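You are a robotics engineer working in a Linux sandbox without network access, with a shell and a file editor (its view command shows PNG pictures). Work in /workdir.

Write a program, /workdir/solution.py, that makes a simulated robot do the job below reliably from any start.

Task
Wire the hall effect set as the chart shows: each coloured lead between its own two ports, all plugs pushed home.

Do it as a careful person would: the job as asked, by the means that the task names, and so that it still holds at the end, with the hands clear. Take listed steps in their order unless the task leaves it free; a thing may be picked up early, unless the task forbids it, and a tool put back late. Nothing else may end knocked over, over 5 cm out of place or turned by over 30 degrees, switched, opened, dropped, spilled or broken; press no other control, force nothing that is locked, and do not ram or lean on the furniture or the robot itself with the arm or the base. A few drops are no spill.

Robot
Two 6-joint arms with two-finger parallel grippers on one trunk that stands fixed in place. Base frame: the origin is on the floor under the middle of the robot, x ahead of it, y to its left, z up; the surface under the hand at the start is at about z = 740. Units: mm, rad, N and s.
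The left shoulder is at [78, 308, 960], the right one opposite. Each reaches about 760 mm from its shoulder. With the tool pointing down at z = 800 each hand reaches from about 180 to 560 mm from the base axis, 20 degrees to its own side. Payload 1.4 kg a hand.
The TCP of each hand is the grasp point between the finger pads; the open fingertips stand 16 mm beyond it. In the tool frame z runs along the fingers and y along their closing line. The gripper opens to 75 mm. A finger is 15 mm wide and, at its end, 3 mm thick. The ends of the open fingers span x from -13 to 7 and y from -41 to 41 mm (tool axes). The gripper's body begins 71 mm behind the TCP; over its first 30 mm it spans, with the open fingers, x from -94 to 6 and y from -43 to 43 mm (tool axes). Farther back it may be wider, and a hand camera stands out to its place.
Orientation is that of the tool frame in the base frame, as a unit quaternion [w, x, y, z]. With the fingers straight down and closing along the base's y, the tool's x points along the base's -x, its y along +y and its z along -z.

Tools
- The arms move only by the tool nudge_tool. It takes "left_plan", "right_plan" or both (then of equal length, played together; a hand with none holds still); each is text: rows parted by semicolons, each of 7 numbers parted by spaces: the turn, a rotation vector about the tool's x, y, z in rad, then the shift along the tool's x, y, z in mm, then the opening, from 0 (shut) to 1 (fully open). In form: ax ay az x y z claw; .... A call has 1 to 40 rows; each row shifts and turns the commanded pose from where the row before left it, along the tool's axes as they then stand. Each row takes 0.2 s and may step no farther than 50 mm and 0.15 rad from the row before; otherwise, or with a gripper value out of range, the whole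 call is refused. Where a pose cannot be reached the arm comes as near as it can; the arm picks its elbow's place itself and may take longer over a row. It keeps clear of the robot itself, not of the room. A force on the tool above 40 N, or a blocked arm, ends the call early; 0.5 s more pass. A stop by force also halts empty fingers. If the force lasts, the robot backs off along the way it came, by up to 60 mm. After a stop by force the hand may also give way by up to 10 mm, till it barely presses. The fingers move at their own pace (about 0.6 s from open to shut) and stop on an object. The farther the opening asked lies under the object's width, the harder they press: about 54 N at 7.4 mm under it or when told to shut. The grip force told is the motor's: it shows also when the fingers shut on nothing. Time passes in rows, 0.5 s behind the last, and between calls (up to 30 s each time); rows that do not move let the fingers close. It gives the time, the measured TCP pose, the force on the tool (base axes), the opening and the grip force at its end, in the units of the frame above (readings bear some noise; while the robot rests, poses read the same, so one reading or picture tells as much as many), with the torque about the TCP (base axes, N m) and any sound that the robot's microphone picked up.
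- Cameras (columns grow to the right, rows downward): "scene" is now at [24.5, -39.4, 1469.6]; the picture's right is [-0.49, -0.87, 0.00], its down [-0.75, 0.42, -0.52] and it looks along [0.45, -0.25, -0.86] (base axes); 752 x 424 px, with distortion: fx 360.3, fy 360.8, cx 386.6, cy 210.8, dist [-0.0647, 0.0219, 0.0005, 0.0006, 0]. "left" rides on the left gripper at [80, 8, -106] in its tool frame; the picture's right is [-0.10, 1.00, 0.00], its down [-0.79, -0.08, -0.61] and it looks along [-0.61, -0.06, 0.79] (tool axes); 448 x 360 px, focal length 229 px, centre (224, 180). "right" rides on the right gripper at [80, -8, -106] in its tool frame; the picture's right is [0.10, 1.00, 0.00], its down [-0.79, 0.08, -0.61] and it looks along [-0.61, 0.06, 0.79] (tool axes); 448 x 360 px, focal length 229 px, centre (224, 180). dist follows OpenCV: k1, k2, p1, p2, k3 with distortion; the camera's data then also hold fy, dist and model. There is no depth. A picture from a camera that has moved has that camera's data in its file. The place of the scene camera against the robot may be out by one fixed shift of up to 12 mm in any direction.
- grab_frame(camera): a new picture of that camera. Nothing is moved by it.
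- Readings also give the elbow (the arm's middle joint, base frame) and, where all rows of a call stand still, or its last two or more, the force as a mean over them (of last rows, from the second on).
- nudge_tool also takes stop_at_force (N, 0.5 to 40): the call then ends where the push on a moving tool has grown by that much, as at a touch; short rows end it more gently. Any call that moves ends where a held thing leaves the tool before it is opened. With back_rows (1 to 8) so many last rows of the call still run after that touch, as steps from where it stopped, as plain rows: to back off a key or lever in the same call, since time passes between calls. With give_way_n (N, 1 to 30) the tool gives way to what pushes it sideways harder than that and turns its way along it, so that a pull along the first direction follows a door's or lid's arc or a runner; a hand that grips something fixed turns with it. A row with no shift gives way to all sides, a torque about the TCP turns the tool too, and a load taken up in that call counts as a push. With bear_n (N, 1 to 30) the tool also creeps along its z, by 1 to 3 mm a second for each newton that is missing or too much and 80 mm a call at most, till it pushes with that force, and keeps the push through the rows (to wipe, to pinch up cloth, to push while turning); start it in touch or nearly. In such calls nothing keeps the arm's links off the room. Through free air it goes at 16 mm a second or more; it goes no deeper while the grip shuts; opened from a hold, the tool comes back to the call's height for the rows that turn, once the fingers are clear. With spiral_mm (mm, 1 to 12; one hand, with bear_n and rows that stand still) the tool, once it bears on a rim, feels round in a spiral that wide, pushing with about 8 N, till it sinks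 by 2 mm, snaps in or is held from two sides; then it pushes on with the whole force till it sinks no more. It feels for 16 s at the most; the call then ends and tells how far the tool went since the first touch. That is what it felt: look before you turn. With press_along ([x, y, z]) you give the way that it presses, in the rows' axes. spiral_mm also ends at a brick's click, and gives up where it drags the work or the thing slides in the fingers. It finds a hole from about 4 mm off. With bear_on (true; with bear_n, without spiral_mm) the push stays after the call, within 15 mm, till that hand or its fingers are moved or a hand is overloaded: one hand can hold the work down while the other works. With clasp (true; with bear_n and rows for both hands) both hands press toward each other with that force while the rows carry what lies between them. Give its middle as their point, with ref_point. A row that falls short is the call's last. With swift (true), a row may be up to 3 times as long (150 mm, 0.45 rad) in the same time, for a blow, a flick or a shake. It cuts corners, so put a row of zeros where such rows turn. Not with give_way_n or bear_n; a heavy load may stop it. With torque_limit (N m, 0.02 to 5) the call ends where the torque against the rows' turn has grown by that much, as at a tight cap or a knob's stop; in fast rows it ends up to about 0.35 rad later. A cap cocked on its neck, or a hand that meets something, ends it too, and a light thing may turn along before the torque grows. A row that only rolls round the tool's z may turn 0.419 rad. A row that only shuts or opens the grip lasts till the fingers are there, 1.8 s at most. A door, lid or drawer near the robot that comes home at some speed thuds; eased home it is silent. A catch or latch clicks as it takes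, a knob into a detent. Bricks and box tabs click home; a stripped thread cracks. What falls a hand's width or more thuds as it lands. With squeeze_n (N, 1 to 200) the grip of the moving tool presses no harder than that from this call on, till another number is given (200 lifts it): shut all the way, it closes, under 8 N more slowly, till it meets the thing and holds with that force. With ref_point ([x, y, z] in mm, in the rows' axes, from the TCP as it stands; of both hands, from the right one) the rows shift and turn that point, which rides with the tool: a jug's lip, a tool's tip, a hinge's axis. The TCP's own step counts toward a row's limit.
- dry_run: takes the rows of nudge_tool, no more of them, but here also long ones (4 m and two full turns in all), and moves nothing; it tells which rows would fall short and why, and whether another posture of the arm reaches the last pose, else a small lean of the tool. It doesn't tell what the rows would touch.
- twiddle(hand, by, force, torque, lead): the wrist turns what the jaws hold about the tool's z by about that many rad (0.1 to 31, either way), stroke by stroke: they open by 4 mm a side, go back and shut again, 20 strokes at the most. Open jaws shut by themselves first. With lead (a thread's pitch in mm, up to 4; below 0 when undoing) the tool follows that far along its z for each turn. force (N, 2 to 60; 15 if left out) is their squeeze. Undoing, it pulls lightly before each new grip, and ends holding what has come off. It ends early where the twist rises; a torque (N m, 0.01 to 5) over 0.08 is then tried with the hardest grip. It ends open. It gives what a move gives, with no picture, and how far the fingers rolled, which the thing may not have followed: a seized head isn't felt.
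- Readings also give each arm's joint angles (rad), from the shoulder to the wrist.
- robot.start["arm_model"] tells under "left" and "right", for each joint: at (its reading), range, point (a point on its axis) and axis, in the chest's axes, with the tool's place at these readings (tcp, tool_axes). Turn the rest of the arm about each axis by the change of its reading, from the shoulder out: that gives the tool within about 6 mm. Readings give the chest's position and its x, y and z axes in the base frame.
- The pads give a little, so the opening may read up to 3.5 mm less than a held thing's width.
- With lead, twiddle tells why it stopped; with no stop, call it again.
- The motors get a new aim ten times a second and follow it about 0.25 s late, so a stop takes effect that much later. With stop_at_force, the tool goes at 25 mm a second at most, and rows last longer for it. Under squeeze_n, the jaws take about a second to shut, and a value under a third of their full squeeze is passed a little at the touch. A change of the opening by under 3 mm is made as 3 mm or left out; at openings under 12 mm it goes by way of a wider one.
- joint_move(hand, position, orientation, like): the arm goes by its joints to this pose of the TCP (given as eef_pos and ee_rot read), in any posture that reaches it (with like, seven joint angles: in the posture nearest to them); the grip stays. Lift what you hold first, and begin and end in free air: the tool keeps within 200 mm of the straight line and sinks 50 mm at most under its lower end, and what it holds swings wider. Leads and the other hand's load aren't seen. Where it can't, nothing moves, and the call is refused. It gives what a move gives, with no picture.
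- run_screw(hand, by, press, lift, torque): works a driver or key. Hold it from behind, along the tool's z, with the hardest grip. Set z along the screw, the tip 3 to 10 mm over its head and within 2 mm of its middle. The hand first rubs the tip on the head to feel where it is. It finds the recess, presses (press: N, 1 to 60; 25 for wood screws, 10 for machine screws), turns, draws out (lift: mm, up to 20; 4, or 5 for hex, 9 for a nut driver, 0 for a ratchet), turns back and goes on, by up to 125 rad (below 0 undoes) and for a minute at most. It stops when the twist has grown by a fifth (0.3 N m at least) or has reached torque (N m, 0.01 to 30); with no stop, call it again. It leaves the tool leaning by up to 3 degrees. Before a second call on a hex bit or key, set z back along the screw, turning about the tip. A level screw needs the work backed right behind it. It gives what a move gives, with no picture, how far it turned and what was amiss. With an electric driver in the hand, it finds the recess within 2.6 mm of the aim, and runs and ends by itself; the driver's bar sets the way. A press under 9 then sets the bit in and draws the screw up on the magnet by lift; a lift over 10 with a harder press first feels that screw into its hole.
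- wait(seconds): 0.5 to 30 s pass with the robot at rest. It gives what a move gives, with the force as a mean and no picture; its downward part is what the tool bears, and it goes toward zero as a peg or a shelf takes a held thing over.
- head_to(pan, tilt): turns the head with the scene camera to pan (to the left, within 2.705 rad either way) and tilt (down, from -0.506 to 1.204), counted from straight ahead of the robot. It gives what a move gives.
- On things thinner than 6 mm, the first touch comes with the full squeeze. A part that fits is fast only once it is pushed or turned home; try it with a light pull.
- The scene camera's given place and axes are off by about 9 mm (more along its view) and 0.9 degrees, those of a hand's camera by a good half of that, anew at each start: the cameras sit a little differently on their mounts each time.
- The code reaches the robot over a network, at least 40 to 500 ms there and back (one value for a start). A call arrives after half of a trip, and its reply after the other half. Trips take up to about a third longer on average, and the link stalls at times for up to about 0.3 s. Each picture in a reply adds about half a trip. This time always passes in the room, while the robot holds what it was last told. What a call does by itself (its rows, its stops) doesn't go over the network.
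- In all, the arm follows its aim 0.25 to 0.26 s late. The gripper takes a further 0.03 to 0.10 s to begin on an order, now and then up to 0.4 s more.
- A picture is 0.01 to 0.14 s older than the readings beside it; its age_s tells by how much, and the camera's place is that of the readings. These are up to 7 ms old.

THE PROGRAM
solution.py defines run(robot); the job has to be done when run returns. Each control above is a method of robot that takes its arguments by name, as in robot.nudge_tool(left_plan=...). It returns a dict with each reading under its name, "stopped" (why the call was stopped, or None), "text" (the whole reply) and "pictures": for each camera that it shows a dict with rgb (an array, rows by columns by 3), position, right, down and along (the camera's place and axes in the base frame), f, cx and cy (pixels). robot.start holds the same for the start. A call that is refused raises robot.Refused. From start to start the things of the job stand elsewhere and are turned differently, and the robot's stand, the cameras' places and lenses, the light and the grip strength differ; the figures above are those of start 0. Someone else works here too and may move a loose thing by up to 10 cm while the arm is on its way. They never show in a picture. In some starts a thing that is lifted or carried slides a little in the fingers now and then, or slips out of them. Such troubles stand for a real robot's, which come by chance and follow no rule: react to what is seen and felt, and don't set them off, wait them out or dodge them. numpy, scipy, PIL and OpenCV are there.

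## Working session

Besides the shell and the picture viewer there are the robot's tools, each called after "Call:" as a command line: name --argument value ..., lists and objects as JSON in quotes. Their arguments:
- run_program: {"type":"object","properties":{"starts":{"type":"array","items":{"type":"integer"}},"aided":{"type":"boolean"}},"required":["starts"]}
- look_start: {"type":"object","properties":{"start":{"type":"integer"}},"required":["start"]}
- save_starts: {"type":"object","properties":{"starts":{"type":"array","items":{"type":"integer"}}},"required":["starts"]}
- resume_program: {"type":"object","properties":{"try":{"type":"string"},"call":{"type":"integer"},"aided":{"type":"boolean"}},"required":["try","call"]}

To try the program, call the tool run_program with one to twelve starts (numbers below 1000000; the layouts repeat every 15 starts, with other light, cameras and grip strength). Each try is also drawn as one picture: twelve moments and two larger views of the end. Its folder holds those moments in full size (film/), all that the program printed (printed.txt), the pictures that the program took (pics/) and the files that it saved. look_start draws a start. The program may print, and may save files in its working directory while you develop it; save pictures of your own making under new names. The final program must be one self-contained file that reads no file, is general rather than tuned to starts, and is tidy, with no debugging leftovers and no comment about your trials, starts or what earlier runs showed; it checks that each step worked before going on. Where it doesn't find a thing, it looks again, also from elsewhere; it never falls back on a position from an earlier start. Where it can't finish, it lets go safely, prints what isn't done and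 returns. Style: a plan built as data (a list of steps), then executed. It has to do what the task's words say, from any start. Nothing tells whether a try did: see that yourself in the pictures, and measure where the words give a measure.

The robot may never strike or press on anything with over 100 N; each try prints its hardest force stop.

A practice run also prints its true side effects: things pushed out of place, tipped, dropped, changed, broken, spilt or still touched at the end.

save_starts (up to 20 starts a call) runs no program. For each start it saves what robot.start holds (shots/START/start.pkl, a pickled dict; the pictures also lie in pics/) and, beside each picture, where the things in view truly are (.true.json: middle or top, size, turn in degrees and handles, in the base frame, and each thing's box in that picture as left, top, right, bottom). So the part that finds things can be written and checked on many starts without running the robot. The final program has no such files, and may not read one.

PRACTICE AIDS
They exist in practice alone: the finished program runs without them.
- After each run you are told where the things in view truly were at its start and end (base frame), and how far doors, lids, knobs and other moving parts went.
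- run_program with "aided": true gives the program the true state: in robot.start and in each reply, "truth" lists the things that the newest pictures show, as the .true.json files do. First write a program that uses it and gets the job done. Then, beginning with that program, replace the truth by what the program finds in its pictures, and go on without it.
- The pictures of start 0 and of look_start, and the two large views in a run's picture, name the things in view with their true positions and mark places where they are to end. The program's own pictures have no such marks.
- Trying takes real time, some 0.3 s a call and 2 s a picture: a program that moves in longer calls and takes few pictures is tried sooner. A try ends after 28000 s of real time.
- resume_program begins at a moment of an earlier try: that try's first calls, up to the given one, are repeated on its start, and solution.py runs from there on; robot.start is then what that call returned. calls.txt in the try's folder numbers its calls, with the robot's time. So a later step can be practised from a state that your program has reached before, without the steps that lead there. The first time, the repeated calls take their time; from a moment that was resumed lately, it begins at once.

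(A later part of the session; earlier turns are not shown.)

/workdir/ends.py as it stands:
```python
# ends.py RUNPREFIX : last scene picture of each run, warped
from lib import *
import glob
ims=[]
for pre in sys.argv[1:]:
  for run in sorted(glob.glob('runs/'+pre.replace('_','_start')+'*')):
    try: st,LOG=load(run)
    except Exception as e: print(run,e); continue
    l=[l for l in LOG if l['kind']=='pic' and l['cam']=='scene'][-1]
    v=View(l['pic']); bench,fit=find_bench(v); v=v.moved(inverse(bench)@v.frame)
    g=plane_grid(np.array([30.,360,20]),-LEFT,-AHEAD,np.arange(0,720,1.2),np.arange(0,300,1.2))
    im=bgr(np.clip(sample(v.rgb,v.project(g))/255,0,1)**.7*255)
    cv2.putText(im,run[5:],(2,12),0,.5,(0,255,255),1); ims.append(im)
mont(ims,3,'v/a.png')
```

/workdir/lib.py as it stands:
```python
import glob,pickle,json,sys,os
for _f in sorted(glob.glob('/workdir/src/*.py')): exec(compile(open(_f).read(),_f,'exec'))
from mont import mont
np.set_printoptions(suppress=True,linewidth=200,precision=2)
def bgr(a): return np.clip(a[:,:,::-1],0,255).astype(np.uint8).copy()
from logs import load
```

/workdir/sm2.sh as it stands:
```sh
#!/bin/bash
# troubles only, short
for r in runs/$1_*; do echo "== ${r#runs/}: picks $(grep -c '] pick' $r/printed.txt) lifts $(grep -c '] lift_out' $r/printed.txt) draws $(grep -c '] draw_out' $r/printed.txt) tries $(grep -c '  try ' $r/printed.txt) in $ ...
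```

Call:
run_program --starts '[64,65,66,67,68,69,70,71,72,73,74,75]' --aided true

```text
start 64: the program ran to its end; ended at 806 s after 517 calls; force stops 2, the hardest at 40 N; side effects: none; picture: runs/030_start64/film.png
truly, at the start (base frame, mm): blue lead middle [286.0, 178.0, 743.0]; blue plug middle [386.0, 239.0, 745.0], turned -79.0 degrees; blue plug middle [413.0, 157.0, 745.0], turned -83.0 degrees; red lead middle [288.0, 158.0, 743.0]; red plug middle [407.0, 188.0, 745.0], turned -96.0 degrees; red plug middle [397.0, 104.0, 745.0], turned -97.0 degrees; white lead middle [302.0, -41.0, 743.0]; white plug middle [379.0, 54.0, 745.0], turned -59.0 degrees; white plug middle [422.0, -20.0, 745.0], turned -59.0 degrees; black lead middle [303.0, -154.0, 743.0]; black plug middle [411.0, -97.0, 745.0], turned -83.0 degrees; black plug middle [422.0, -182.0, 745.0], turned -84.0 degrees; yellow lead middle [254.0, -212.0, 744.0]; yellow plug middle [376.0, -225.0, 745.0], turned -115.0 degrees; yellow plug middle [338.0, -301.0, 745.0], turned -117.0 degrees; green lead middle [310.0, -406.0, 743.0]
truly, at the end (base frame, mm): blue lead middle [445.0, -222.0, 761.0]; blue plug middle [493.0, -128.0, 776.0], turned -90.0 degrees; blue plug middle [493.0, -305.0, 776.0], turned -90.0 degrees; red lead middle [385.0, 98.0, 763.0]; red plug middle [493.0, 185.0, 776.0], turned -90.0 degrees; red plug middle [493.0, 7.0, 776.0], turned -90.0 degrees; white lead middle [389.0, -273.0, 762.0]; white plug middle [493.0, -350.0, 776.0], turned 90.0 degrees; white plug middle [493.0, -173.0, 776.0], turned -90.0 degrees; black lead middle [393.0, 27.0, 758.0]; black plug middle [493.0, 140.0, 776.0], turned -90.0 degrees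; black plug middle [493.0, -83.0, 776.0], turned -90.0 degrees; yellow lead middle [395.0, -144.0, 764.0]; yellow plug middle [493.0, -260.0, 776.0], turned -90.0 degrees; yellow plug middle [493.0, -38.0, 776.0], turned 89.0 degrees; green lead middle [406.0, 144.0, 765.0]
                                                                                                                                                                                                                                                                                                                                                                                                                                                                                                                                                                                                                                                                                                                                                                                                                                                                                                                                                                                                                                                                                                                                                                                                                                                                                                                                                                                                                                                                                                                                                                                                                                                                                                                                                                                                                                                                                                                                                                                                                                                                                                                                                                                                            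                                                                                                                                                                                                                                                                                                                                                          
FILLED 12 time 806 calls 517

start 65: the program ran to its end; ended at 936 s after 559 calls; force stops 4, the hardest at 40 N; side effects: none; picture: runs/030_start65/film.png
truly, at the start (base frame, mm): blue lead middle [289.0, 232.0, 743.0]; blue plug middle [400.0, 283.0, 745.0], turned -86.0 degrees; blue plug middle [406.0, 198.0, 745.0], turned -86.0 degrees; red lead middle [384.0, 87.0, 743.0]; red plug middle [494.0, 139.0, 745.0], turned -85.0 degrees; red plug middle [501.0, 54.0, 745.0], turned -85.0 degrees; white lead middle [329.0, -9.0, 743.0]; white plug middle [447.0, 21.0, 745.0], turned -96.0 degrees; white plug middle [438.0, -63.0, 745.0], turned -96.0 degrees; black lead middle [368.0, -184.0, 743.0]; black plug middle [487.0, -153.0, 745.0], turned -96.0 degrees; black plug middle [478.0, -239.0, 745.0], turned -96.0 degrees; yellow lead middle [283.0, -214.0, 743.0]; yellow plug middle [404.0, -196.0, 745.0], turned -102.0 degrees; yellow plug middle [386.0, -279.0, 745.0], turned -102.0 degrees; green lead middle [331.0, -481.0, 743.0]
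truly, at the end (base frame, mm): blue lead middle [514.0, -277.0, 763.0]; blue plug middle [543.0, -178.0, 776.0], turned -90.0 degrees; blue plug middle [543.0, -355.0, 776.0], turned -91.0 degrees; red lead middle [436.0, 46.0, 758.0]; red plug middle [543.0, 135.0, 776.0], turned -90.0 degrees; red plug middle [543.0, -43.0, 776.0], turned -90.0 degrees; white lead middle [471.0, -281.0, 759.0]; white plug middle [543.0, -223.0, 776.0], turned 90.0 degrees; white plug middle [543.0, -400.0, 776.0], turned 90.0 degrees; black lead middle [443.0, -18.0, 762.0]; black plug middle [543.0, 90.0, 776.0], turned -90.0 degrees; black plug middle [543.0, -133.0, 776.0], turned -90.0 degrees; yellow lead middle [443.0, -197.0, 759.0]; yellow plug middle [543.0, -88.0, 776.0], turned -90.0 degrees; yellow plug middle [543.0, -310.0, 776.0], turned -90.0 degrees; green lead middle [438.0, 97.0, 766.0]
                                                                                                                                                                                                                                                                                                                                                                                                                                                                                                                                                                                                                                                                                                                                                                                                                                                                                                                                                                                                                                                                                                                                                                                                                                                                                                                                                                                                                                                                                                                                                   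                                                                                                                                                                                                                                                                                                                                                                                                                                                                                                                                                                                                                                                                                                                                                                                                                                                                                                                                                                                                                   
FILLED 12 time 936 calls 559

start 66: the program ran to its end; ended at 842 s after 510 calls; force stops 1, the hardest at 40 N; side effects: none; picture: runs/030_start66/film.png
truly, at the start (base frame, mm): blue lead middle [305.0, 314.0, 741.0]; blue plug middle [425.0, 287.0, 745.0], turned -124.0 degrees; blue plug middle [379.0, 218.0, 745.0], turned -120.0 degrees; red lead middle [329.0, 182.0, 743.0]; red plug middle [451.0, 176.0, 745.0], turned -112.0 degrees; red plug middle [417.0, 98.0, 745.0], turned -113.0 degrees; white lead middle [322.0, 11.0, 743.0]; white plug middle [441.0, 38.0, 745.0], turned -97.0 degrees; white plug middle [430.0, -46.0, 745.0], turned -97.0 degrees; black lead middle [316.0, -164.0, 743.0]; black plug middle [432.0, -124.0, 745.0], turned -91.0 degrees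; black plug middle [430.0, -209.0, 745.0], turned -91.0 degrees; yellow lead middle [273.0, -330.0, 743.0]; yellow plug middle [390.0, -293.0, 745.0], turned -93.0 degrees; yellow plug middle [386.0, -378.0, 745.0], turned -93.0 degrees; green lead middle [363.0, -535.0, 743.0]
truly, at the end (base frame, mm): blue lead middle [406.0, -274.0, 764.0]; blue plug middle [493.0, -355.0, 776.0], turned -90.0 degrees; blue plug middle [493.0, -178.0, 776.0], turned -90.0 degrees; red lead middle [391.0, 34.0, 768.0]; red plug middle [493.0, -42.0, 776.0], turned 89.0 degrees; red plug middle [493.0, 135.0, 776.0], turned -90.0 degrees; white lead middle [393.0, -330.0, 761.0]; white plug middle [493.0, -400.0, 776.0], turned 90.0 degrees; white plug middle [493.0, -223.0, 776.0], turned -90.0 degrees; black lead middle [395.0, -19.0, 763.0]; black plug middle [493.0, -133.0, 776.0], turned -90.0 degrees; black plug middle [493.0, 90.0, 776.0], turned 90.0 degrees; yellow lead middle [396.0, -194.0, 761.0]; yellow plug middle [493.0, -310.0, 776.0], turned -90.0 degrees; yellow plug middle [493.0, -88.0, 776.0], turned 90.0 degrees; green lead middle [391.0, 99.0, 764.0]
                                                                                                                                                                                                                                                                                                                                                                                                                                                                                                                                                                                                                                                                                                                                                                                                                                                                                                                                                                                                                                                                                                                                                                                                                                                             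                                                                                                                                                                                                                                                                                                                                                                                                                                                                                                                                                                                                                                                                                                                                                                                                                                                                                                                                                                                                                                                                                                                                                                                                                                                                                                         
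FILLED 12 time 842 calls 510

start 67: the program ran to its end; ended at 828 s after 504 calls; force stops 4, the hardest at 40 N; side effects: none; picture: runs/030_start67/film.png
truly, at the start (base frame, mm): blue lead middle [279.0, 204.0, 742.0]; blue plug middle [399.0, 251.0, 745.0], turned -81.0 degrees; blue plug middle [388.0, 168.0, 745.0], turned -89.0 degrees; red lead middle [281.0, 96.0, 743.0]; red plug middle [398.0, 115.0, 745.0], turned -101.0 degrees; red plug middle [389.0, 35.0, 745.0], turned -101.0 degrees; white lead middle [327.0, -113.0, 743.0]; white plug middle [400.0, -14.0, 745.0], turned -58.0 degrees; white plug middle [446.0, -88.0, 745.0], turned -57.0 degrees; black lead middle [316.0, -195.0, 743.0]; black plug middle [430.0, -159.0, 745.0], turned -94.0 degrees; black plug middle [430.0, -235.0, 745.0], turned -90.0 degrees; yellow lead middle [387.0, -378.0, 743.0]; yellow plug middle [461.0, -281.0, 745.0], turned -58.0 degrees; yellow plug middle [507.0, -353.0, 745.0], turned -58.0 degrees; green lead middle [382.0, -553.0, 743.0]
truly, at the end (base frame, mm): blue lead middle [482.0, -285.0, 768.0]; blue plug middle [543.0, -178.0, 776.0], turned -90.0 degrees; blue plug middle [543.0, -355.0, 776.0], turned -90.0 degrees; red lead middle [437.0, 50.0, 763.0]; red plug middle [543.0, 135.0, 776.0], turned -90.0 degrees; red plug middle [543.0, -43.0, 776.0], turned 90.0 degrees; white lead middle [480.0, -310.0, 766.0]; white plug middle [543.0, -223.0, 776.0], turned -90.0 degrees; white plug middle [543.0, -400.0, 776.0], turned -31.0 degrees; black lead middle [443.0, -22.0, 759.0]; black plug middle [543.0, 90.0, 776.0], turned -90.0 degrees; black plug middle [543.0, -133.0, 776.0], turned -90.0 degrees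; yellow lead middle [445.0, -197.0, 754.0]; yellow plug middle [543.0, -88.0, 776.0], turned -90.0 degrees; yellow plug middle [543.0, -310.0, 776.0], turned -90.0 degrees; green lead middle [456.0, 99.0, 763.0]
                                                                                                                                                                                                                                                                                                                                                                                                                                                                                                                                                                                                                                                                                                                                                                                                                                                                                                                                                                                                                                                                                                                                                                                                                                                                                                                                                                                                                                                                                                                                                                                                                                                                                                                                                                                                                                                                                                                                                                                                                                                                                                                                                                                                                                                                           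                                                                                                                                                                                                                                                                                           
FILLED 12 time 828 calls 504

start 68: the program ran to its end; ended at 904 s after 504 calls; force stops 1, the hardest at 40 N; side effects: none; picture: runs/030_start68/film.png
truly, at the start (base frame, mm): blue lead middle [336.0, 244.0, 744.0]; blue plug middle [427.0, 331.0, 745.0], turned -65.0 degrees; blue plug middle [455.0, 248.0, 746.0], turned -64.0 degrees; red lead middle [386.0, 180.0, 743.0]; red plug middle [508.0, 211.0, 745.0], turned -94.0 degrees; red plug middle [492.0, 128.0, 745.0], turned -95.0 degrees; white lead middle [354.0, 108.0, 743.0]; white plug middle [471.0, 74.0, 745.0], turned -125.0 degrees; white plug middle [422.0, 6.0, 745.0], turned -126.0 degrees; black lead middle [379.0, -113.0, 743.0]; black plug middle [492.0, -65.0, 745.0], turned -87.0 degrees; black plug middle [496.0, -150.0, 745.0], turned -87.0 degrees; yellow lead middle [261.0, -199.0, 743.0]; yellow plug middle [372.0, -146.0, 746.0], turned -86.0 degrees; yellow plug middle [378.0, -235.0, 745.0], turned -86.0 degrees; green lead middle [319.0, -302.0, 743.0]
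truly, at the end (base frame, mm): blue lead middle [458.0, -221.0, 762.0]; blue plug middle [543.0, -305.0, 776.0], turned -90.0 degrees; blue plug middle [543.0, -128.0, 776.0], turned -90.0 degrees; red lead middle [436.0, 95.0, 756.0]; red plug middle [543.0, 185.0, 776.0], turned -90.0 degrees; red plug middle [543.0, 7.0, 776.0], turned -90.0 degrees; white lead middle [436.0, -261.0, 759.0]; white plug middle [543.0, -350.0, 776.0], turned 90.0 degrees; white plug middle [543.0, -173.0, 776.0], turned 90.0 degrees; black lead middle [444.0, 27.0, 763.0]; black plug middle [543.0, 140.0, 776.0], turned -90.0 degrees; black plug middle [543.0, -83.0, 776.0], turned -90.0 degrees; yellow lead middle [442.0, -146.0, 762.0]; yellow plug middle [543.0, -38.0, 776.0], turned -90.0 degrees; yellow plug middle [543.0, -260.0, 776.0], turned -90.0 degrees; green lead middle [469.0, 156.0, 779.0]
                                                                                                                                                                                                                                                                                                                                                                                                                                                                                                                                                                                                                                                                                                                                                                                                                                                                                                                                                                                                                                                                                                                                                                                                                                                                                                                                                                                                                                                                                                                                                     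                                                                                                                                                                                                                                                                                                                                                                                                                                                                                                                                                                                                                                                                                                                                                                                                                                                                                                                                                                                                                 
FILLED 12 time 904 calls 504

start 69: the program ran to its end; ended at 869 s after 481 calls; force stops 3, the hardest at 40 N; side effects: none; picture: runs/030_start69/film.png
truly, at the start (base frame, mm): blue lead middle [322.0, 158.0, 743.0]; blue plug middle [443.0, 170.0, 745.0], turned -105.0 degrees; blue plug middle [422.0, 88.0, 745.0], turned -105.0 degrees; red lead middle [327.0, 26.0, 743.0]; red plug middle [445.0, 35.0, 745.0], turned -106.0 degrees; red plug middle [427.0, -51.0, 745.0], turned -108.0 degrees; white lead middle [374.0, -60.0, 743.0]; white plug middle [483.0, -8.0, 745.0], turned -90.0 degrees; white plug middle [492.0, -93.0, 745.0], turned -86.0 degrees; black lead middle [307.0, -151.0, 743.0]; black plug middle [428.0, -139.0, 745.0], turned -105.0 degrees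; black plug middle [406.0, -222.0, 745.0], turned -105.0 degrees; yellow lead middle [259.0, -248.0, 743.0]; yellow plug middle [362.0, -181.0, 746.0], turned -77.0 degrees; yellow plug middle [380.0, -264.0, 745.0], turned -77.0 degrees; green lead middle [308.0, -372.0, 743.0]
truly, at the end (base frame, mm): blue lead middle [436.0, -267.0, 762.0]; blue plug middle [543.0, -178.0, 776.0], turned -90.0 degrees; blue plug middle [543.0, -355.0, 776.0], turned -90.0 degrees; red lead middle [436.0, 46.0, 756.0]; red plug middle [543.0, 135.0, 776.0], turned -90.0 degrees; red plug middle [543.0, -43.0, 776.0], turned -90.0 degrees; white lead middle [438.0, -319.0, 759.0]; white plug middle [543.0, -400.0, 776.0], turned 90.0 degrees; white plug middle [543.0, -223.0, 776.0], turned -90.0 degrees; black lead middle [443.0, -20.0, 759.0]; black plug middle [543.0, 90.0, 776.0], turned -90.0 degrees; black plug middle [543.0, -133.0, 776.0], turned -90.0 degrees; yellow lead middle [442.0, -197.0, 759.0]; yellow plug middle [543.0, -88.0, 776.0], turned -90.0 degrees; yellow plug middle [543.0, -310.0, 776.0], turned -90.0 degrees; green lead middle [436.0, 90.0, 759.0]
                                                                                                                                                                                                                                                                                                                                                                                                                                                                                                                                                                                                                                                                                                                                                                                                                                                                                                                                                                                                                                                                                                                                                                                                                                                         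                                                                                                                                                                                                                                                                                                                                                                                                                                                                                                                                                                                                                                                                                                                                                                                                                                                                                                                                                                                                                                                                                                                                                                                                                                                                                                             
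FILLED 12 time 868 calls 481

start 70: the program ran to its end; ended at 807 s after 439 calls; force stops 0; side effects: none; picture: runs/030_start70/film.png
truly, at the start (base frame, mm): blue lead middle [351.0, 282.0, 743.0]; blue plug middle [472.0, 290.0, 745.0], turned -106.0 degrees; blue plug middle [448.0, 209.0, 745.0], turned -106.0 degrees; red lead middle [325.0, 125.0, 743.0]; red plug middle [438.0, 172.0, 745.0], turned -88.0 degrees; red plug middle [441.0, 87.0, 745.0], turned -88.0 degrees; white lead middle [250.0, -80.0, 743.0]; white plug middle [372.0, -83.0, 745.0], turned -113.0 degrees; white plug middle [340.0, -163.0, 745.0], turned -112.0 degrees; black lead middle [332.0, -53.0, 743.0]; black plug middle [447.0, -12.0, 745.0], turned -91.0 degrees; black plug middle [445.0, -97.0, 745.0], turned -90.0 degrees; yellow lead middle [276.0, -269.0, 743.0]; yellow plug middle [396.0, -292.0, 745.0], turned -121.0 degrees; yellow plug middle [351.0, -364.0, 745.0], turned -121.0 degrees; green lead middle [319.0, -498.0, 743.0]
truly, at the end (base frame, mm): blue lead middle [408.0, -268.0, 760.0]; blue plug middle [493.0, -355.0, 776.0], turned -91.0 degrees; blue plug middle [493.0, -178.0, 776.0], turned -90.0 degrees; red lead middle [386.0, 49.0, 757.0]; red plug middle [493.0, 135.0, 776.0], turned -90.0 degrees; red plug middle [493.0, -42.0, 776.0], turned -91.0 degrees; white lead middle [406.0, -312.0, 764.0]; white plug middle [493.0, -400.0, 776.0], turned -91.0 degrees; white plug middle [493.0, -223.0, 776.0], turned -90.0 degrees; black lead middle [393.0, -21.0, 756.0]; black plug middle [493.0, 90.0, 776.0], turned -90.0 degrees; black plug middle [493.0, -133.0, 776.0], turned -90.0 degrees; yellow lead middle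 [393.0, -199.0, 758.0]; yellow plug middle [493.0, -88.0, 776.0], turned -90.0 degrees; yellow plug middle [493.0, -310.0, 776.0], turned -90.0 degrees; green lead middle [388.0, 98.0, 766.0]
                                                                                                                                                                                                                                                                                                                                                                                                                                                                                                                                                                                                                                                                                                                                                                                                                                                                                                                                                                                                                                                                                                                                                                                                                                                                                                                                                                                                                                                                                                                                                                                                                                                                                                                                                                                                                                                                                                                                                                                                                                                                                                                                                                                                                                                                                               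                                                                                                                                                                                                                                                                       
FILLED 12 time 806 calls 439

start 71: the program ran to its end; ended at 655 s after 407 calls; force stops 0; side effects: none; picture: runs/030_start71/film.png
truly, at the start (base frame, mm): blue lead middle [261.0, 218.0, 742.0]; blue plug middle [379.0, 248.0, 745.0], turned -96.0 degrees; blue plug middle [370.0, 164.0, 745.0], turned -96.0 degrees; red lead middle [378.0, 43.0, 743.0]; red plug middle [500.0, 43.0, 745.0], turned -110.0 degrees; red plug middle [470.0, -37.0, 745.0], turned -110.0 degrees; white lead middle [387.0, -146.0, 743.0]; white plug middle [494.0, -87.0, 745.0], turned -81.0 degrees; white plug middle [507.0, -171.0, 745.0], turned -81.0 degrees; black lead middle [311.0, -117.0, 744.0]; black plug middle [431.0, -140.0, 746.0], turned -122.0 degrees; black plug middle [387.0, -213.0, 746.0], turned -121.0 degrees; yellow lead middle [369.0, -258.0, 745.0]; yellow plug middle [486.0, -233.0, 745.0], turned -98.0 degrees; yellow plug middle [475.0, -317.0, 745.0], turned -98.0 degrees; green lead middle [252.0, -354.0, 742.0]
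truly, at the end (base frame, mm): blue lead middle [436.0, -268.0, 758.0]; blue plug middle [543.0, -178.0, 776.0], turned -90.0 degrees; blue plug middle [543.0, -355.0, 776.0], turned -90.0 degrees; red lead middle [436.0, 47.0, 757.0]; red plug middle [543.0, 135.0, 776.0], turned -90.0 degrees; red plug middle [543.0, -43.0, 776.0], turned -90.0 degrees; white lead middle [437.0, -310.0, 757.0]; white plug middle [543.0, -223.0, 776.0], turned -90.0 degrees; white plug middle [543.0, -400.0, 776.0], turned -90.0 degrees; black lead middle [444.0, -19.0, 764.0]; black plug middle [543.0, -133.0, 776.0], turned -90.0 degrees; black plug middle [543.0, 90.0, 776.0], turned 90.0 degrees; yellow lead middle [444.0, -197.0, 757.0]; yellow plug middle [543.0, -88.0, 776.0], turned -90.0 degrees; yellow plug middle [543.0, -310.0, 776.0], turned -90.0 degrees; green lead middle [436.0, 90.0, 757.0]
                                                                                                                                                                                                                                                                                                                                                                                                                                                                                                                                                                                                                                                                                                                                                                                                                                                                                                                                                                                                                                                                                                                                                                                                                                                                                                                                                                                                                                                                                                                                                  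                                                                                                                                                                                                                                                                                                                                                                                                                                                                                                                                                                                                                                                                                                                                                                                                                                                                                                                                                                                                                    
FILLED 12 time 655 calls 407

start 72: the program ran to its end; ended at 970 s after 571 calls; force stops 0; side effects: none; picture: runs/030_start72/film.png
truly, at the start (base frame, mm): blue lead middle [327.0, 316.0, 743.0]; blue plug middle [442.0, 357.0, 745.0], turned -91.0 degrees; blue plug middle [441.0, 272.0, 745.0], turned -91.0 degrees; red lead middle [332.0, 159.0, 743.0]; red plug middle [427.0, 236.0, 745.0], turned -71.0 degrees; red plug middle [454.0, 156.0, 745.0], turned -71.0 degrees; white lead middle [300.0, -59.0, 743.0]; white plug middle [401.0, 10.0, 745.0], turned -76.0 degrees; white plug middle [422.0, -73.0, 745.0], turned -76.0 degrees; black lead middle [379.0, -73.0, 743.0]; black plug middle [492.0, -30.0, 745.0], turned -88.0 degrees; black plug middle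 [495.0, -114.0, 745.0], turned -91.0 degrees; yellow lead middle [329.0, -188.0, 743.0]; yellow plug middle [450.0, -179.0, 745.0], turned -106.0 degrees; yellow plug middle [427.0, -261.0, 745.0], turned -106.0 degrees; green lead middle [254.0, -276.0, 742.0]
truly, at the end (base frame, mm): blue lead middle [458.0, -167.0, 760.0]; blue plug middle [543.0, -255.0, 776.0], turned -90.0 degrees; blue plug middle [543.0, -78.0, 776.0], turned -90.0 degrees; red lead middle [436.0, 148.0, 757.0]; red plug middle [543.0, 235.0, 776.0], turned -90.0 degrees; red plug middle [543.0, 57.0, 776.0], turned -90.0 degrees; white lead middle [436.0, -210.0, 758.0]; white plug middle [543.0, -123.0, 776.0], turned -90.0 degrees; white plug middle [543.0, -300.0, 776.0], turned -91.0 degrees; black lead middle [443.0, 78.0, 756.0]; black plug middle [543.0, 190.0, 776.0], turned -90.0 degrees; black plug middle [543.0, -33.0, 776.0], turned -90.0 degrees; yellow lead middle [443.0, -99.0, 758.0]; yellow plug middle [543.0, 12.0, 776.0], turned -90.0 degrees; yellow plug middle [543.0, -210.0, 776.0], turned -90.0 degrees; green lead middle [436.0, 190.0, 758.0]
                                                                                                                                                                                                                                                                                                                                                                                                                                                                                                                                                                                                                                                                                                                                                                                                                                                                                                                                                                                                                                                                                                                                                                                                                                                                             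                                                                                                                                                                                                                                                                                                                                                                                                                                                                                                                                                                                                                                                                                                                                                                                                                                                                                                                                                                                                                                                                                                                                                                                                                                                                                         
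FILLED 12 time 970 calls 571

start 73: the program ran to its end; ended at 854 s after 515 calls; force stops 0; side effects: none; picture: runs/030_start73/film.png
truly, at the start (base frame, mm): blue lead middle [273.0, 139.0, 742.0]; blue plug middle [345.0, 238.0, 745.0], turned -56.0 degrees; blue plug middle [392.0, 168.0, 745.0], turned -56.0 degrees; red lead middle [379.0, 57.0, 743.0]; red plug middle [471.0, 120.0, 745.0], turned -83.0 degrees; red plug middle [511.0, 38.0, 745.0], turned -79.0 degrees; white lead middle [392.0, 41.0, 743.0]; white plug middle [521.0, 67.0, 745.0], turned -92.0 degrees; white plug middle [490.0, -7.0, 745.0], turned -95.0 degrees; black lead middle [369.0, -70.0, 743.0]; black plug middle [489.0, -93.0, 745.0], turned -121.0 degrees; black plug middle [445.0, -166.0, 745.0], turned -121.0 degrees; yellow lead middle [369.0, -357.0, 743.0]; yellow plug middle [466.0, -284.0, 745.0], turned -68.0 degrees; yellow plug middle [492.0, -364.0, 745.0], turned -76.0 degrees; green lead middle [344.0, -470.0, 743.0]
truly, at the end (base frame, mm): blue lead middle [441.0, -275.0, 771.0]; blue plug middle [543.0, -355.0, 776.0], turned 89.0 degrees; blue plug middle [542.0, -178.0, 776.0], turned -90.0 degrees; red lead middle [437.0, 47.0, 755.0]; red plug middle [543.0, 135.0, 776.0], turned -90.0 degrees; red plug middle [543.0, -43.0, 776.0], turned -90.0 degrees; white lead middle [437.0, -315.0, 760.0]; white plug middle [543.0, -400.0, 776.0], turned 90.0 degrees; white plug middle [543.0, -223.0, 776.0], turned -90.0 degrees; black lead middle [442.0, -23.0, 761.0]; black plug middle [543.0, 90.0, 776.0], turned -90.0 degrees; black plug middle [543.0, -133.0, 776.0], turned -90.0 degrees; yellow lead middle [443.0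, -194.0, 761.0]; yellow plug middle [543.0, -88.0, 775.0], turned -90.0 degrees; yellow plug middle [543.0, -310.0, 776.0], turned -90.0 degrees; green lead middle [457.0, 95.0, 762.0]
                                                                                                                                                                                                                                                                                                                                                                                                                                                                                                                                                                                                                                                                                                                                                                                                                                                                                                                                                                                                                                                                                                                                                                                                                                                                                                                                                                                                                                                                                                                                                                                                                                                                                                                                                                                                                                                                                                                                                                                                                                                                                                                                                                                                                                                                                                      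                                                                                                                                                                                                                                                                
FILLED 12 time 854 calls 515

start 74: the program ran to its end; ended at 719 s after 455 calls; force stops 0; side effects: none; picture: runs/030_start74/film.png
truly, at the start (base frame, mm): blue lead middle [259.0, 91.0, 742.0]; blue plug middle [338.0, 184.0, 745.0], turned -61.0 degrees; blue plug middle [380.0, 110.0, 745.0], turned -61.0 degrees; red lead middle [293.0, -35.0, 744.0]; red plug middle [392.0, 35.0, 745.0], turned -75.0 degrees; red plug middle [415.0, -47.0, 745.0], turned -76.0 degrees; white lead middle [351.0, -49.0, 743.0]; white plug middle [468.0, -10.0, 745.0], turned -92.0 degrees; white plug middle [463.0, -95.0, 745.0], turned -92.0 degrees; black lead middle [388.0, -243.0, 743.0]; black plug middle [509.0, -223.0, 745.0], turned -101.0 degrees; black plug middle [492.0, -307.0, 745.0], turned -100.0 degrees; yellow lead middle [308.0, -212.0, 743.0]; yellow plug middle [427.0, -180.0, 745.0], turned -94.0 degrees; yellow plug middle [418.0, -264.0, 745.0], turned -99.0 degrees; green lead middle [249.0, -418.0, 742.0]
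truly, at the end (base frame, mm): blue lead middle [436.0, -264.0, 758.0]; blue plug middle [542.0, -178.0, 776.0], turned -90.0 degrees; blue plug middle [543.0, -355.0, 776.0], turned -90.0 degrees; red lead middle [438.0, 41.0, 755.0]; red plug middle [543.0, 135.0, 776.0], turned -90.0 degrees; red plug middle [543.0, -43.0, 776.0], turned -90.0 degrees; white lead middle [438.0, -309.0, 755.0]; white plug middle [543.0, -223.0, 776.0], turned -90.0 degrees; white plug middle [543.0, -400.0, 776.0], turned -90.0 degrees; black lead middle [443.0, -22.0, 757.0]; black plug middle [543.0, 90.0, 776.0], turned -90.0 degrees; black plug middle [543.0, -133.0, 776.0], turned -90.0 degrees; yellow lead middle [443.0, -197.0, 757.0]; yellow plug middle [543.0, -88.0, 776.0], turned -90.0 degrees; yellow plug middle [543.0, -310.0, 776.0], turned -90.0 degrees; green lead middle [439.0, 98.0, 768.0]
                                                                                                                                                                                                                                                                                                                                                                                                                                                                                                                                                                                                                                                                                                                                                                                                                                                                                                                                                                                                                                                                                                                                                                                                                                                                                                                                                                                                                                                                                                                                                 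                                                                                                                                                                                                                                                                                                                                                                                                                                                                                                                                                                                                                                                                                                                                                                                                                                                                                                                                                                                                                     
FILLED 12 time 719 calls 455

start 75: the program ran to its end; ended at 872 s after 472 calls; force stops 1, the hardest at 40 N; side effects: none; picture: runs/030_start75/film.png
truly, at the start (base frame, mm): blue lead middle [335.0, 130.0, 743.0]; blue plug middle [448.0, 176.0, 745.0], turned -88.0 degrees; blue plug middle [450.0, 91.0, 745.0], turned -88.0 degrees; red lead middle [342.0, 29.0, 743.0]; red plug middle [463.0, 48.0, 745.0], turned -101.0 degrees; red plug middle [446.0, -35.0, 745.0], turned -101.0 degrees; white lead middle [318.0, -25.0, 743.0]; white plug middle [436.0, 4.0, 745.0], turned -97.0 degrees; white plug middle [426.0, -81.0, 745.0], turned -97.0 degrees; black lead middle [395.0, -143.0, 743.0]; black plug middle [510.0, -101.0, 745.0], turned -91.0 degrees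; black plug middle [509.0, -186.0, 745.0], turned -91.0 degrees; yellow lead middle [289.0, -243.0, 743.0]; yellow plug middle [408.0, -271.0, 745.0], turned -124.0 degrees; yellow plug middle [361.0, -342.0, 746.0], turned -123.0 degrees; green lead middle [376.0, -367.0, 743.0]
truly, at the end (base frame, mm): blue lead middle [437.0, -268.0, 758.0]; blue plug middle [543.0, -178.0, 776.0], turned 90.0 degrees; blue plug middle [543.0, -355.0, 776.0], turned -90.0 degrees; red lead middle [438.0, 56.0, 755.0]; red plug middle [543.0, 135.0, 776.0], turned -90.0 degrees; red plug middle [543.0, -42.0, 776.0], turned -90.0 degrees; white lead middle [437.0, -314.0, 760.0]; white plug middle [543.0, -400.0, 776.0], turned 90.0 degrees; white plug middle [543.0, -223.0, 776.0], turned -90.0 degrees; black lead middle [443.0, -19.0, 757.0]; black plug middle [543.0, 90.0, 776.0], turned -90.0 degrees; black plug middle [543.0, -132.0, 776.0], turned -90.0 degrees; yellow lead middle [442.0, -199.0, 764.0]; yellow plug middle [543.0, -88.0, 776.0], turned -90.0 degrees; yellow plug middle [543.0, -310.0, 776.0], turned -90.0 degrees; green lead middle [442.0, 90.0, 770.0]
                                                                                                                                                                                                                                                                                                                                                                                                                                                                                                                                                                                                                                                                                                                                                                                                                                                                                                                                                                                                                                                                                                                                                                                                                                                         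                                                                                                                                                                                                                                                                                                                                                                                                                                                                                                                                                                                                                                                                                                                                                                                                                                                                                                                                                                                                                                                                                                                                                                                                                                                                                                             
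FILLED 12 time 871 calls 472
```

```bash
cd /workdir && ./sm2.sh 030 16; python3 ends.py 030
```

```text
== 030_start64: picks 14 lifts 5 draws 1 tries 20 in 12 close 1 again 1
    astray #58 right now [-4. -1.  2.]
    astray #91 left now [-0. -1. -3.]
    astray #100 left now [ 0.  0. -1.]
    astray #212 left now [-1.  0. -1.]
    astray #356 right now [-1.  1.  1.]
    home 14:13.1(0) 17:13.4(0) 20:13.3(0) 22:13.1(0) 24:12.7(0) UNSEATED
== 030_start65: picks 16 lifts 4 draws 1 tries 19 in 14 close 0 again 1
    home 14:23.4(4) 17:23.8(4) 20:24.4(5) 22:25.3(6) 24:24.9(5) UNSEATED
    pull -3:8.9(-13) OUT ([531.0, -222.0, 775.0], -103.0, 172)
    home 14:23.6(5) 17:23.7(5) 20:24.3(6) 22:24.5(6) 24:24.3(6) UNSEATED
    pull -3:2.6(-18) OUT ([524.0, -228.0, 774.0], -102.0, 172)
    look #207 fit 0.35 pitch -1 pin [2.2 0.4 5.4] sock 3 ([497.0, -222.0, 773.0], -102.0, 177) 9.7
white lead: the plug did not go into port PROBE as it was held
white lead: the white plug at -174, -212, turned -163 is not there
    astray #254 right now [ 21. -46.  -4.]
white lead: the hand is held back by 51 mm
    home 14:12.2 17:13.4 20:13.0 22:13.4 24:13.5 UNSEATED
    pull -3:13.8 STAYS 
green lead: the plug stands in port GUARD short of home
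[618 #383] reseat 0
    home 14:13.1(0) 17:12.9(0) 20:12.7(0) 22:12.8(0) 24:12.6(0) UNSEATED
== 030_start66: picks 18 lifts 6 draws 2 tries 14 in 12 close 3 again 1
    astray #25 right now [1. 1. 1.]
    astray #108 right now [-3. -0.  3.]
    astray #115 right now [ 1. -1.  0.]
    MOVED #134 white PROBE None -> [492.0, -223.0, 775.0]
black lead: the black plug at -80, -99, turned -1 cannot be taken as it lies
    astray #298 left now [ 1. -0.  1.]
    MOVED #482 white PROBE 492.0 -> [493.0, -222.0, 776.0]
    home 14:11.1(0) 17:10.9(0) 20:10.9(0) 22:10.7(0) 24:10.7(0) UNSEATED
== 030_start67: picks 15 lifts 5 draws 1 tries 17 in 12 close 1 again 0
    home 14:14.6(-5) 17:15.3(-4) 20:15.3(-4) 22:15.4(-4) 24:15.5(-4) UNSEATED
    pull -3:15.4(-5) STAYS ([538.0, -43.0, 777.0], 91.0, 89)
red lead: the plug stands in port 1 short of home
[622 #388] reseat 4
== 030_start68: picks 16 lifts 6 draws 1 tries 17 in 12 close 1 again 0
blue lead: left arm cannot reach [-157. -112.  465.]
    astray #263 right now [-2. -2. -2.]
    322 heard: thud
    astray #331 right now [ 1. -0.  3.]
    home 14:10.2(-5) 17:10.3(-5) 20:11.2(-4) 22:11.1(-4) 24:11.2(-4) UNSEATED
    pull -3:11.9(-4) STAYS ([539.0, -172.0, 776.0], 89.0, 90)
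white lead: the plug stands in port PROBE short of home
[651 #368] reseat 8
== 030_start69: picks 14 lifts 5 draws 1 tries 18 in 12 close 1 again 0
    astray #161 left now [-1.  1. -2.]
    home 14:9.9 17:10.2 20:10.7 22:10.3 24:10.3 UNSEATED
    pull -3:11.1 STAYS 
green lead: the plug stands in port SHIELD short of home
[477 #268] reseat 3
== 030_start70: picks 13 lifts 6 draws 1 tries 15 in 12 close 0 again 0
    astray #105 right now [ 2. -2. -3.]
    astray #145 left now [-1. -0. -2.]
    astray #303 right now [4. 0. 4.]
    astray #365 left now [2. 2. 3.]
    astray #417 left now [ 0. -0.  0.]
== 030_start71: picks 13 lifts 5 draws 0 tries 12 in 12 close 0 again 0
    astray #209 right now [-1. -1.  0.]
    astray #232 left now [ 1. -1.  3.]
blue lead: the plug did not go into port 4 as it was held
== 030_start72: picks 14 lifts 5 draws 1 tries 24 in 13 close 0 again 0
    astray #91 left now [ 1. -1.  3.]
    astray #154 left now [ 1. -2.  2.]
    astray #203 left now [ 2. -1. -4.]
    home 14:9.9(-5) 17:9.6(-4) 20:10.2(-4) 22:10.2(-4) 24:9.9(-4) UNSEATED
    pull -3:11.2(-5) STAYS ([538.0, 235.0, 777.0], -91.0, 89)
red lead: the plug stands in port OUT+ short of home
[373 #229] reseat 1
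    home 14:9.7(-5) 17:9.9(-4) 20:10.5(-4) 22:10.4(-4) 24:10.0(-4) UNSEATED
    pull -7:-46.1(-13) OUT ([483.0, 238.0, 754.0], -93.0, 77)
    astray #288 left now [-3.  3.  1.]
    astray #333 right now [-3. -1.  6.]
    astray #419 right now [ 0.  0. -0.]
    astray #452 right now [-0.  2.  2.]
    astray #456 right now [2. 2. 7.]
    astray #465 right now [ 2.  3. 11.]
    astray #542 left now [-2. -0. -0.]
== 030_start73: picks 19 lifts 5 draws 3 tries 15 in 12 close 3 again 1
    astray #25 right now [-2. -0. -0.]
    astray #87 right now [-2. -1. -1.]
white lead: the fingers closed to 0.0 mm on the white plug at -128, -125, turned 7
    astray #122 right now [2. 2. 0.]
    astray #143 right now [-1. -1. -0.]
    astray #147 right now [1. 2. 3.]
    MOVED #271 yellow 2 None -> [542.0, -88.0, 776.0]
    astray #395 right now [-0. -0. -2.]
    astray #399 right now [-2.  0.  4.]
    MOVED #421 blue 4 None -> [542.0, -178.0, 776.0]
    MOVED #480 yellow 2 542.0 -> [543.0, -88.0, 776.0]
    home 14:14.6(0) 17:14.6(0) 20:14.0(0) 22:14.4(0) 24:14.0(0) UNSEATED
== 030_start74: picks 20 lifts 6 draws 2 tries 13 in 12 close 6 again 0
    astray #363 right now [-2. -2.  2.]
    MOVED #377 blue 4 None -> [542.0, -178.0, 776.0]
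== 030_start75: picks 17 lifts 5 draws 1 tries 15 in 12 close 3 again 0
    astray #25 right now [-1. -0.  0.]
    astray #80 left now [-3.  2. -6.]
    astray #198 right now [-2. -2. -1.]
```

View /workdir/v/a.png

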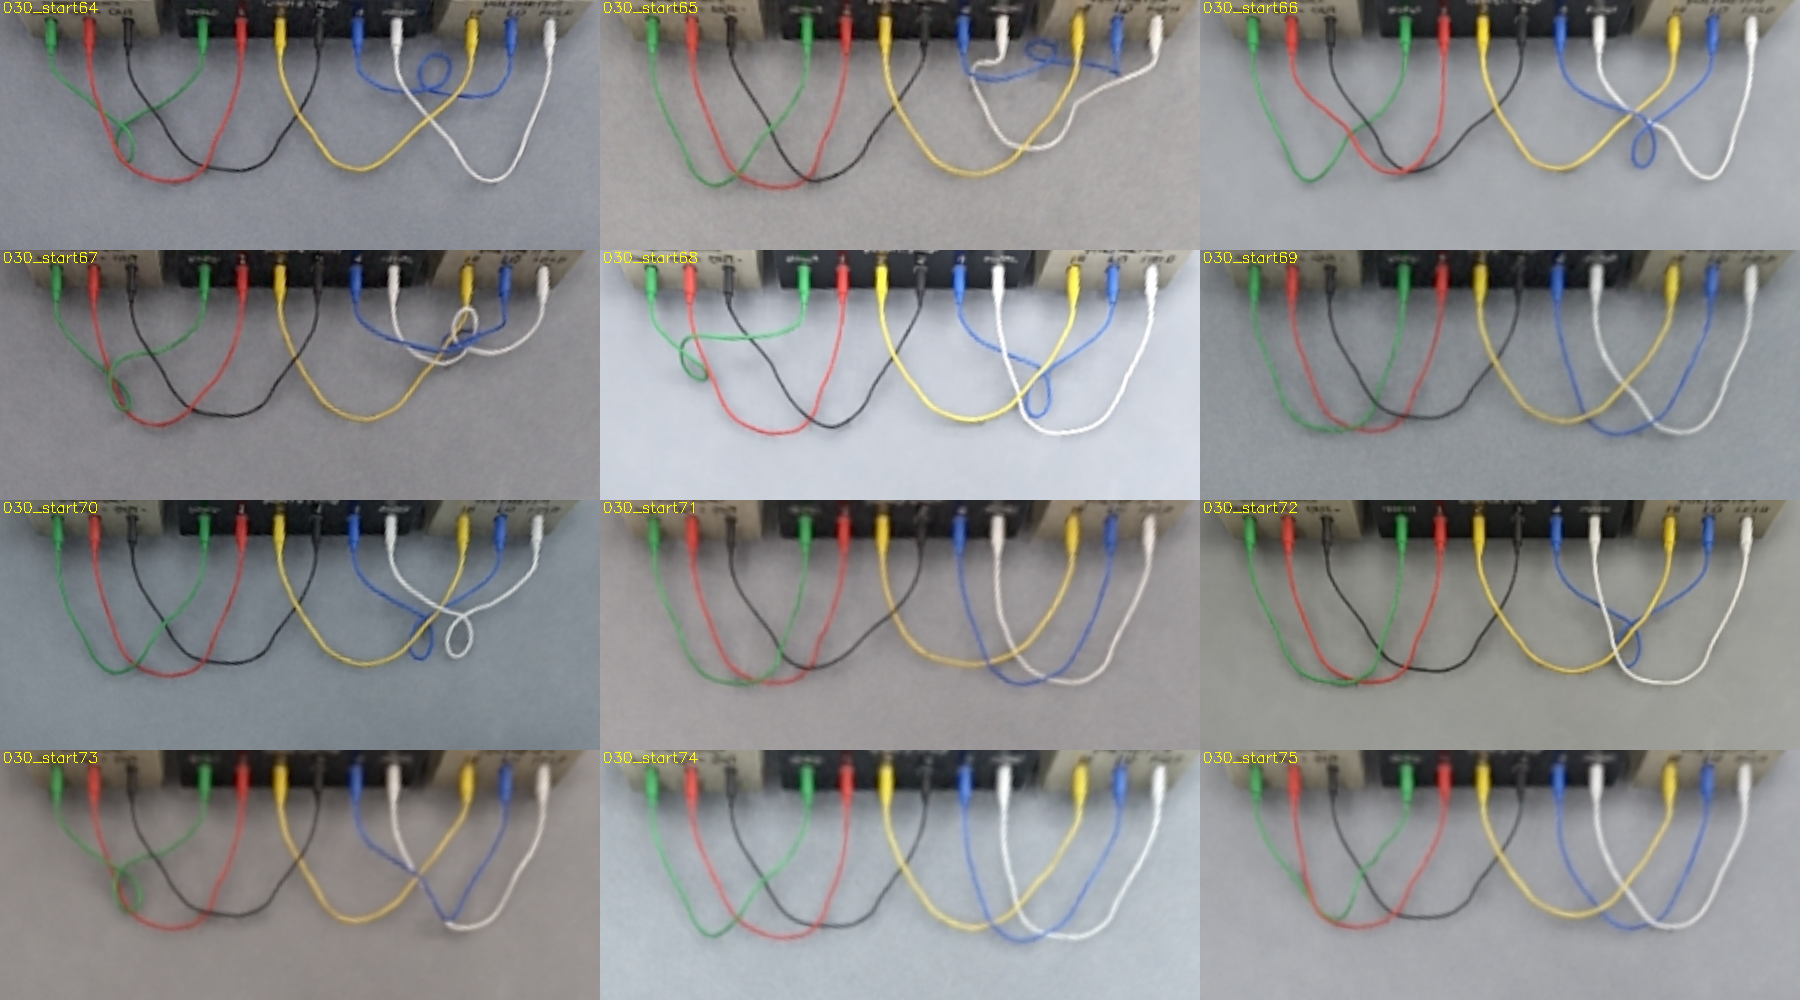

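```bash
cd /workdir && cat > an20.py <<'E'
import glob,re,sys,collections
P=collections.defaultdict(list)
for run in sorted(sum((glob.glob('runs/'+p+'_*') for p in sys.argv[1:]),[])):
    F=[];port=None;roll=None
    for line in open(run+'/printed.txt'):
        if line.startswith('[') : step=line.split()[2]
        m=re.match(r'    try (\S+) .* roll (\S+)',line)
        if m: port,roll=m[1],m[2]
        if line.startswith('    home') and step!='press_again':
            m=re.search(r'(\d+):\S*!',line)
            f=int(m[1]) if m else 99
            F.append(f)
            if step=='insert': P[port].append(f)
    print(run[5:8],run[-2:],*[('--' if f==99 else f) for f in sorted(F)])
for p,F in P.items(): print(p,len(F),sorted(collections.Counter(F).items()))
E
python3 an20.py 025 028 030; for s in 73 74 66; do grep -h "gaps\|MOVED\|press_again" runs/030_start$s/printed.txt; done
```

```text
025 40 14 14 14 17 17 17 17 20 20 22 -- -- -- -- -- -- -- -- -- -- -- -- -- -- -- -- -- -- -- -- -- -- -- -- -- -- -- -- -- -- -- -- -- -- -- -- -- -- -- -- -- -- -- -- -- -- -- -- -- -- -- -- -- -- -- -- -- -- -- -- -- -- -- -- -- -- -- -- -- -- -- -- -- -- -- -- -- -- -- -- -- -- -- -- -- -- -- -- -- -- -- -- -- -- -- -- -- -- -- -- -- -- -- -- -- -- -- -- -- -- -- --
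025 41 14 14 14 14 14 17 17 17 17 20 20 20
025 42 14 14 14 14 14 14 17 17 17 20 20 24
025 43 14 14 14 14 14 17 17 17 17 17 20 20 -- --
025 44 14 14 14 14 14 14 17 17 17 17 20 22
025 45 14 14 14 14 14 14 17 17 17 17 20 20
025 46 14 14 14 17 17 17 20 22 22 22 22 22
025 47 14 14 14 14 14 14 14 20 20 20 22 -- --
025 48 14 14 14 14 14 17 20 20 22 22 22 22
025 49 14 14 14 14 14 14 14 17 17 20 20 22
025 50 14 14 14 14 14 14 14 14 14 17 17 17 20 20 20 -- -- --
025 51 14 14 14 14 14 14 14 17 17 20 20 20 --
028 52 14 14 14 14 14 14 17 17 17 20 20 20 22 -- -- -- --
028 53 14 14 14 17 17 17 20 20 20 22 22 24
028 54 14 14 14 14 17 17 20 20 20 22 22 24
028 55 14 14 14 14 14 14 14 17 17 17 20 20 -- --
028 56 14 14 14 14 14 14 14 17 17 17 20 22
028 57 14 14 14 14 17 17 20 20 20 20 22 24
028 58 14 14 14 14 14 17 17 20 20 20 20 20
028 59 14 14 14 14 14 17 17 17 17 17 20 22
028 60 14 14 14 14 17 17 17 17 17 20 20 22
028 61 14 14 14 14 14 17 17 20 20 20 20 22
028 62 14 14 14 14 14 14 17 17 20 20 22 22 -- -- --
028 63 14 14 14 14 17 17 17 17 22 22 22 24 -- -- --
030 64 14 14 14 14 14 17 17 17 20 20 20 24
030 65 14 14 14 14 14 14 14 17 17 17 17 22 -- -- --
030 66 14 14 14 17 17 17 17 17 20 20 20 22
030 67 14 14 14 17 17 17 20 20 20 20 22 22 --
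030 68 14 14 14 14 17 17 17 17 20 20 20 20 --
030 69 14 14 14 14 17 17 17 20 20 20 20 22 --
030 70 14 14 14 14 14 14 17 17 17 17 20 24
030 71 14 14 14 14 14 14 14 14 17 20 20 20
030 72 14 14 14 14 14 17 17 20 20 20 20 22 -- --
030 73 14 14 14 14 14 14 14 14 17 17 20 22
030 74 14 14 14 14 14 14 14 14 14 17 20 20
030 75 14 14 14 14 14 14 17 17 17 20 22 24
4 36 [(14, 15), (17, 14), (20, 3), (22, 2), (24, 2)]
LO 37 [(14, 17), (17, 9), (20, 3), (22, 5), (99, 3)]
3 36 [(14, 17), (17, 10), (20, 6), (22, 1), (24, 2)]
OUT- 37 [(14, 14), (17, 9), (20, 10), (22, 3), (24, 1)]
OUT+ 39 [(14, 19), (17, 5), (20, 9), (22, 2), (99, 4)]
1 39 [(14, 14), (17, 13), (20, 5), (22, 2), (99, 5)]
SHIELD 91 [(14, 9), (17, 11), (20, 10), (22, 4), (99, 57)]
HI 36 [(14, 23), (17, 6), (20, 4), (22, 2), (99, 1)]
2 39 [(14, 18), (17, 10), (20, 8), (22, 1), (99, 2)]
PROBE 38 [(14, 16), (17, 6), (20, 8), (22, 4), (24, 1), (99, 3)]
FIELD 36 [(14, 16), (17, 4), (20, 9), (22, 3), (24, 2), (99, 2)]
GUARD 35 [(14, 17), (17, 7), (20, 4), (22, 6), (99, 1)]
    MOVED #271 yellow 2 None -> [542.0, -88.0, 776.0]
    MOVED #421 blue 4 None -> [542.0, -178.0, 776.0]
    gaps #468 GUARD -0.10 OUT+ 0.05 OUT- 0.05
    gaps #475 SHIELD 0.04 1 -0.04 2 1.52
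[775 #475] press_again 5
    MOVED #480 yellow 2 542.0 -> [543.0, -88.0, 776.0]
    gaps #499 SHIELD -0.25 1 -0.01 2 0.26
    gaps #506 3 -0.28 4 0.14 PROBE 0.46
    gaps #513 HI 0.05 LO -0.15 FIELD 0.10
    MOVED #377 blue 4 None -> [542.0, -178.0, 776.0]
    gaps #429 GUARD 0.06 OUT+ -0.09 OUT- 0.49
    gaps #436 SHIELD -0.18 1 -0.04 2 0.21
    gaps #443 3 -0.34 4 0.87 PROBE 0.34
    gaps #453 HI -0.24 LO -0.12 FIELD 0.34
    MOVED #134 white PROBE None -> [492.0, -223.0, 775.0]
    gaps #463 GUARD 0.05 OUT+ -0.01 OUT- -0.04
    gaps #470 SHIELD -0.03 1 -0.07 2 0.10
    gaps #477 3 -0.07 4 0.07 PROBE 1.69
[780 #477] press_again 8
    MOVED #482 white PROBE 492.0 -> [493.0, -222.0, 776.0]
    gaps #501 3 -0.13 4 -0.01 PROBE 0.61
    gaps #508 HI 0.20 LO -0.19 FIELD 0.34
```

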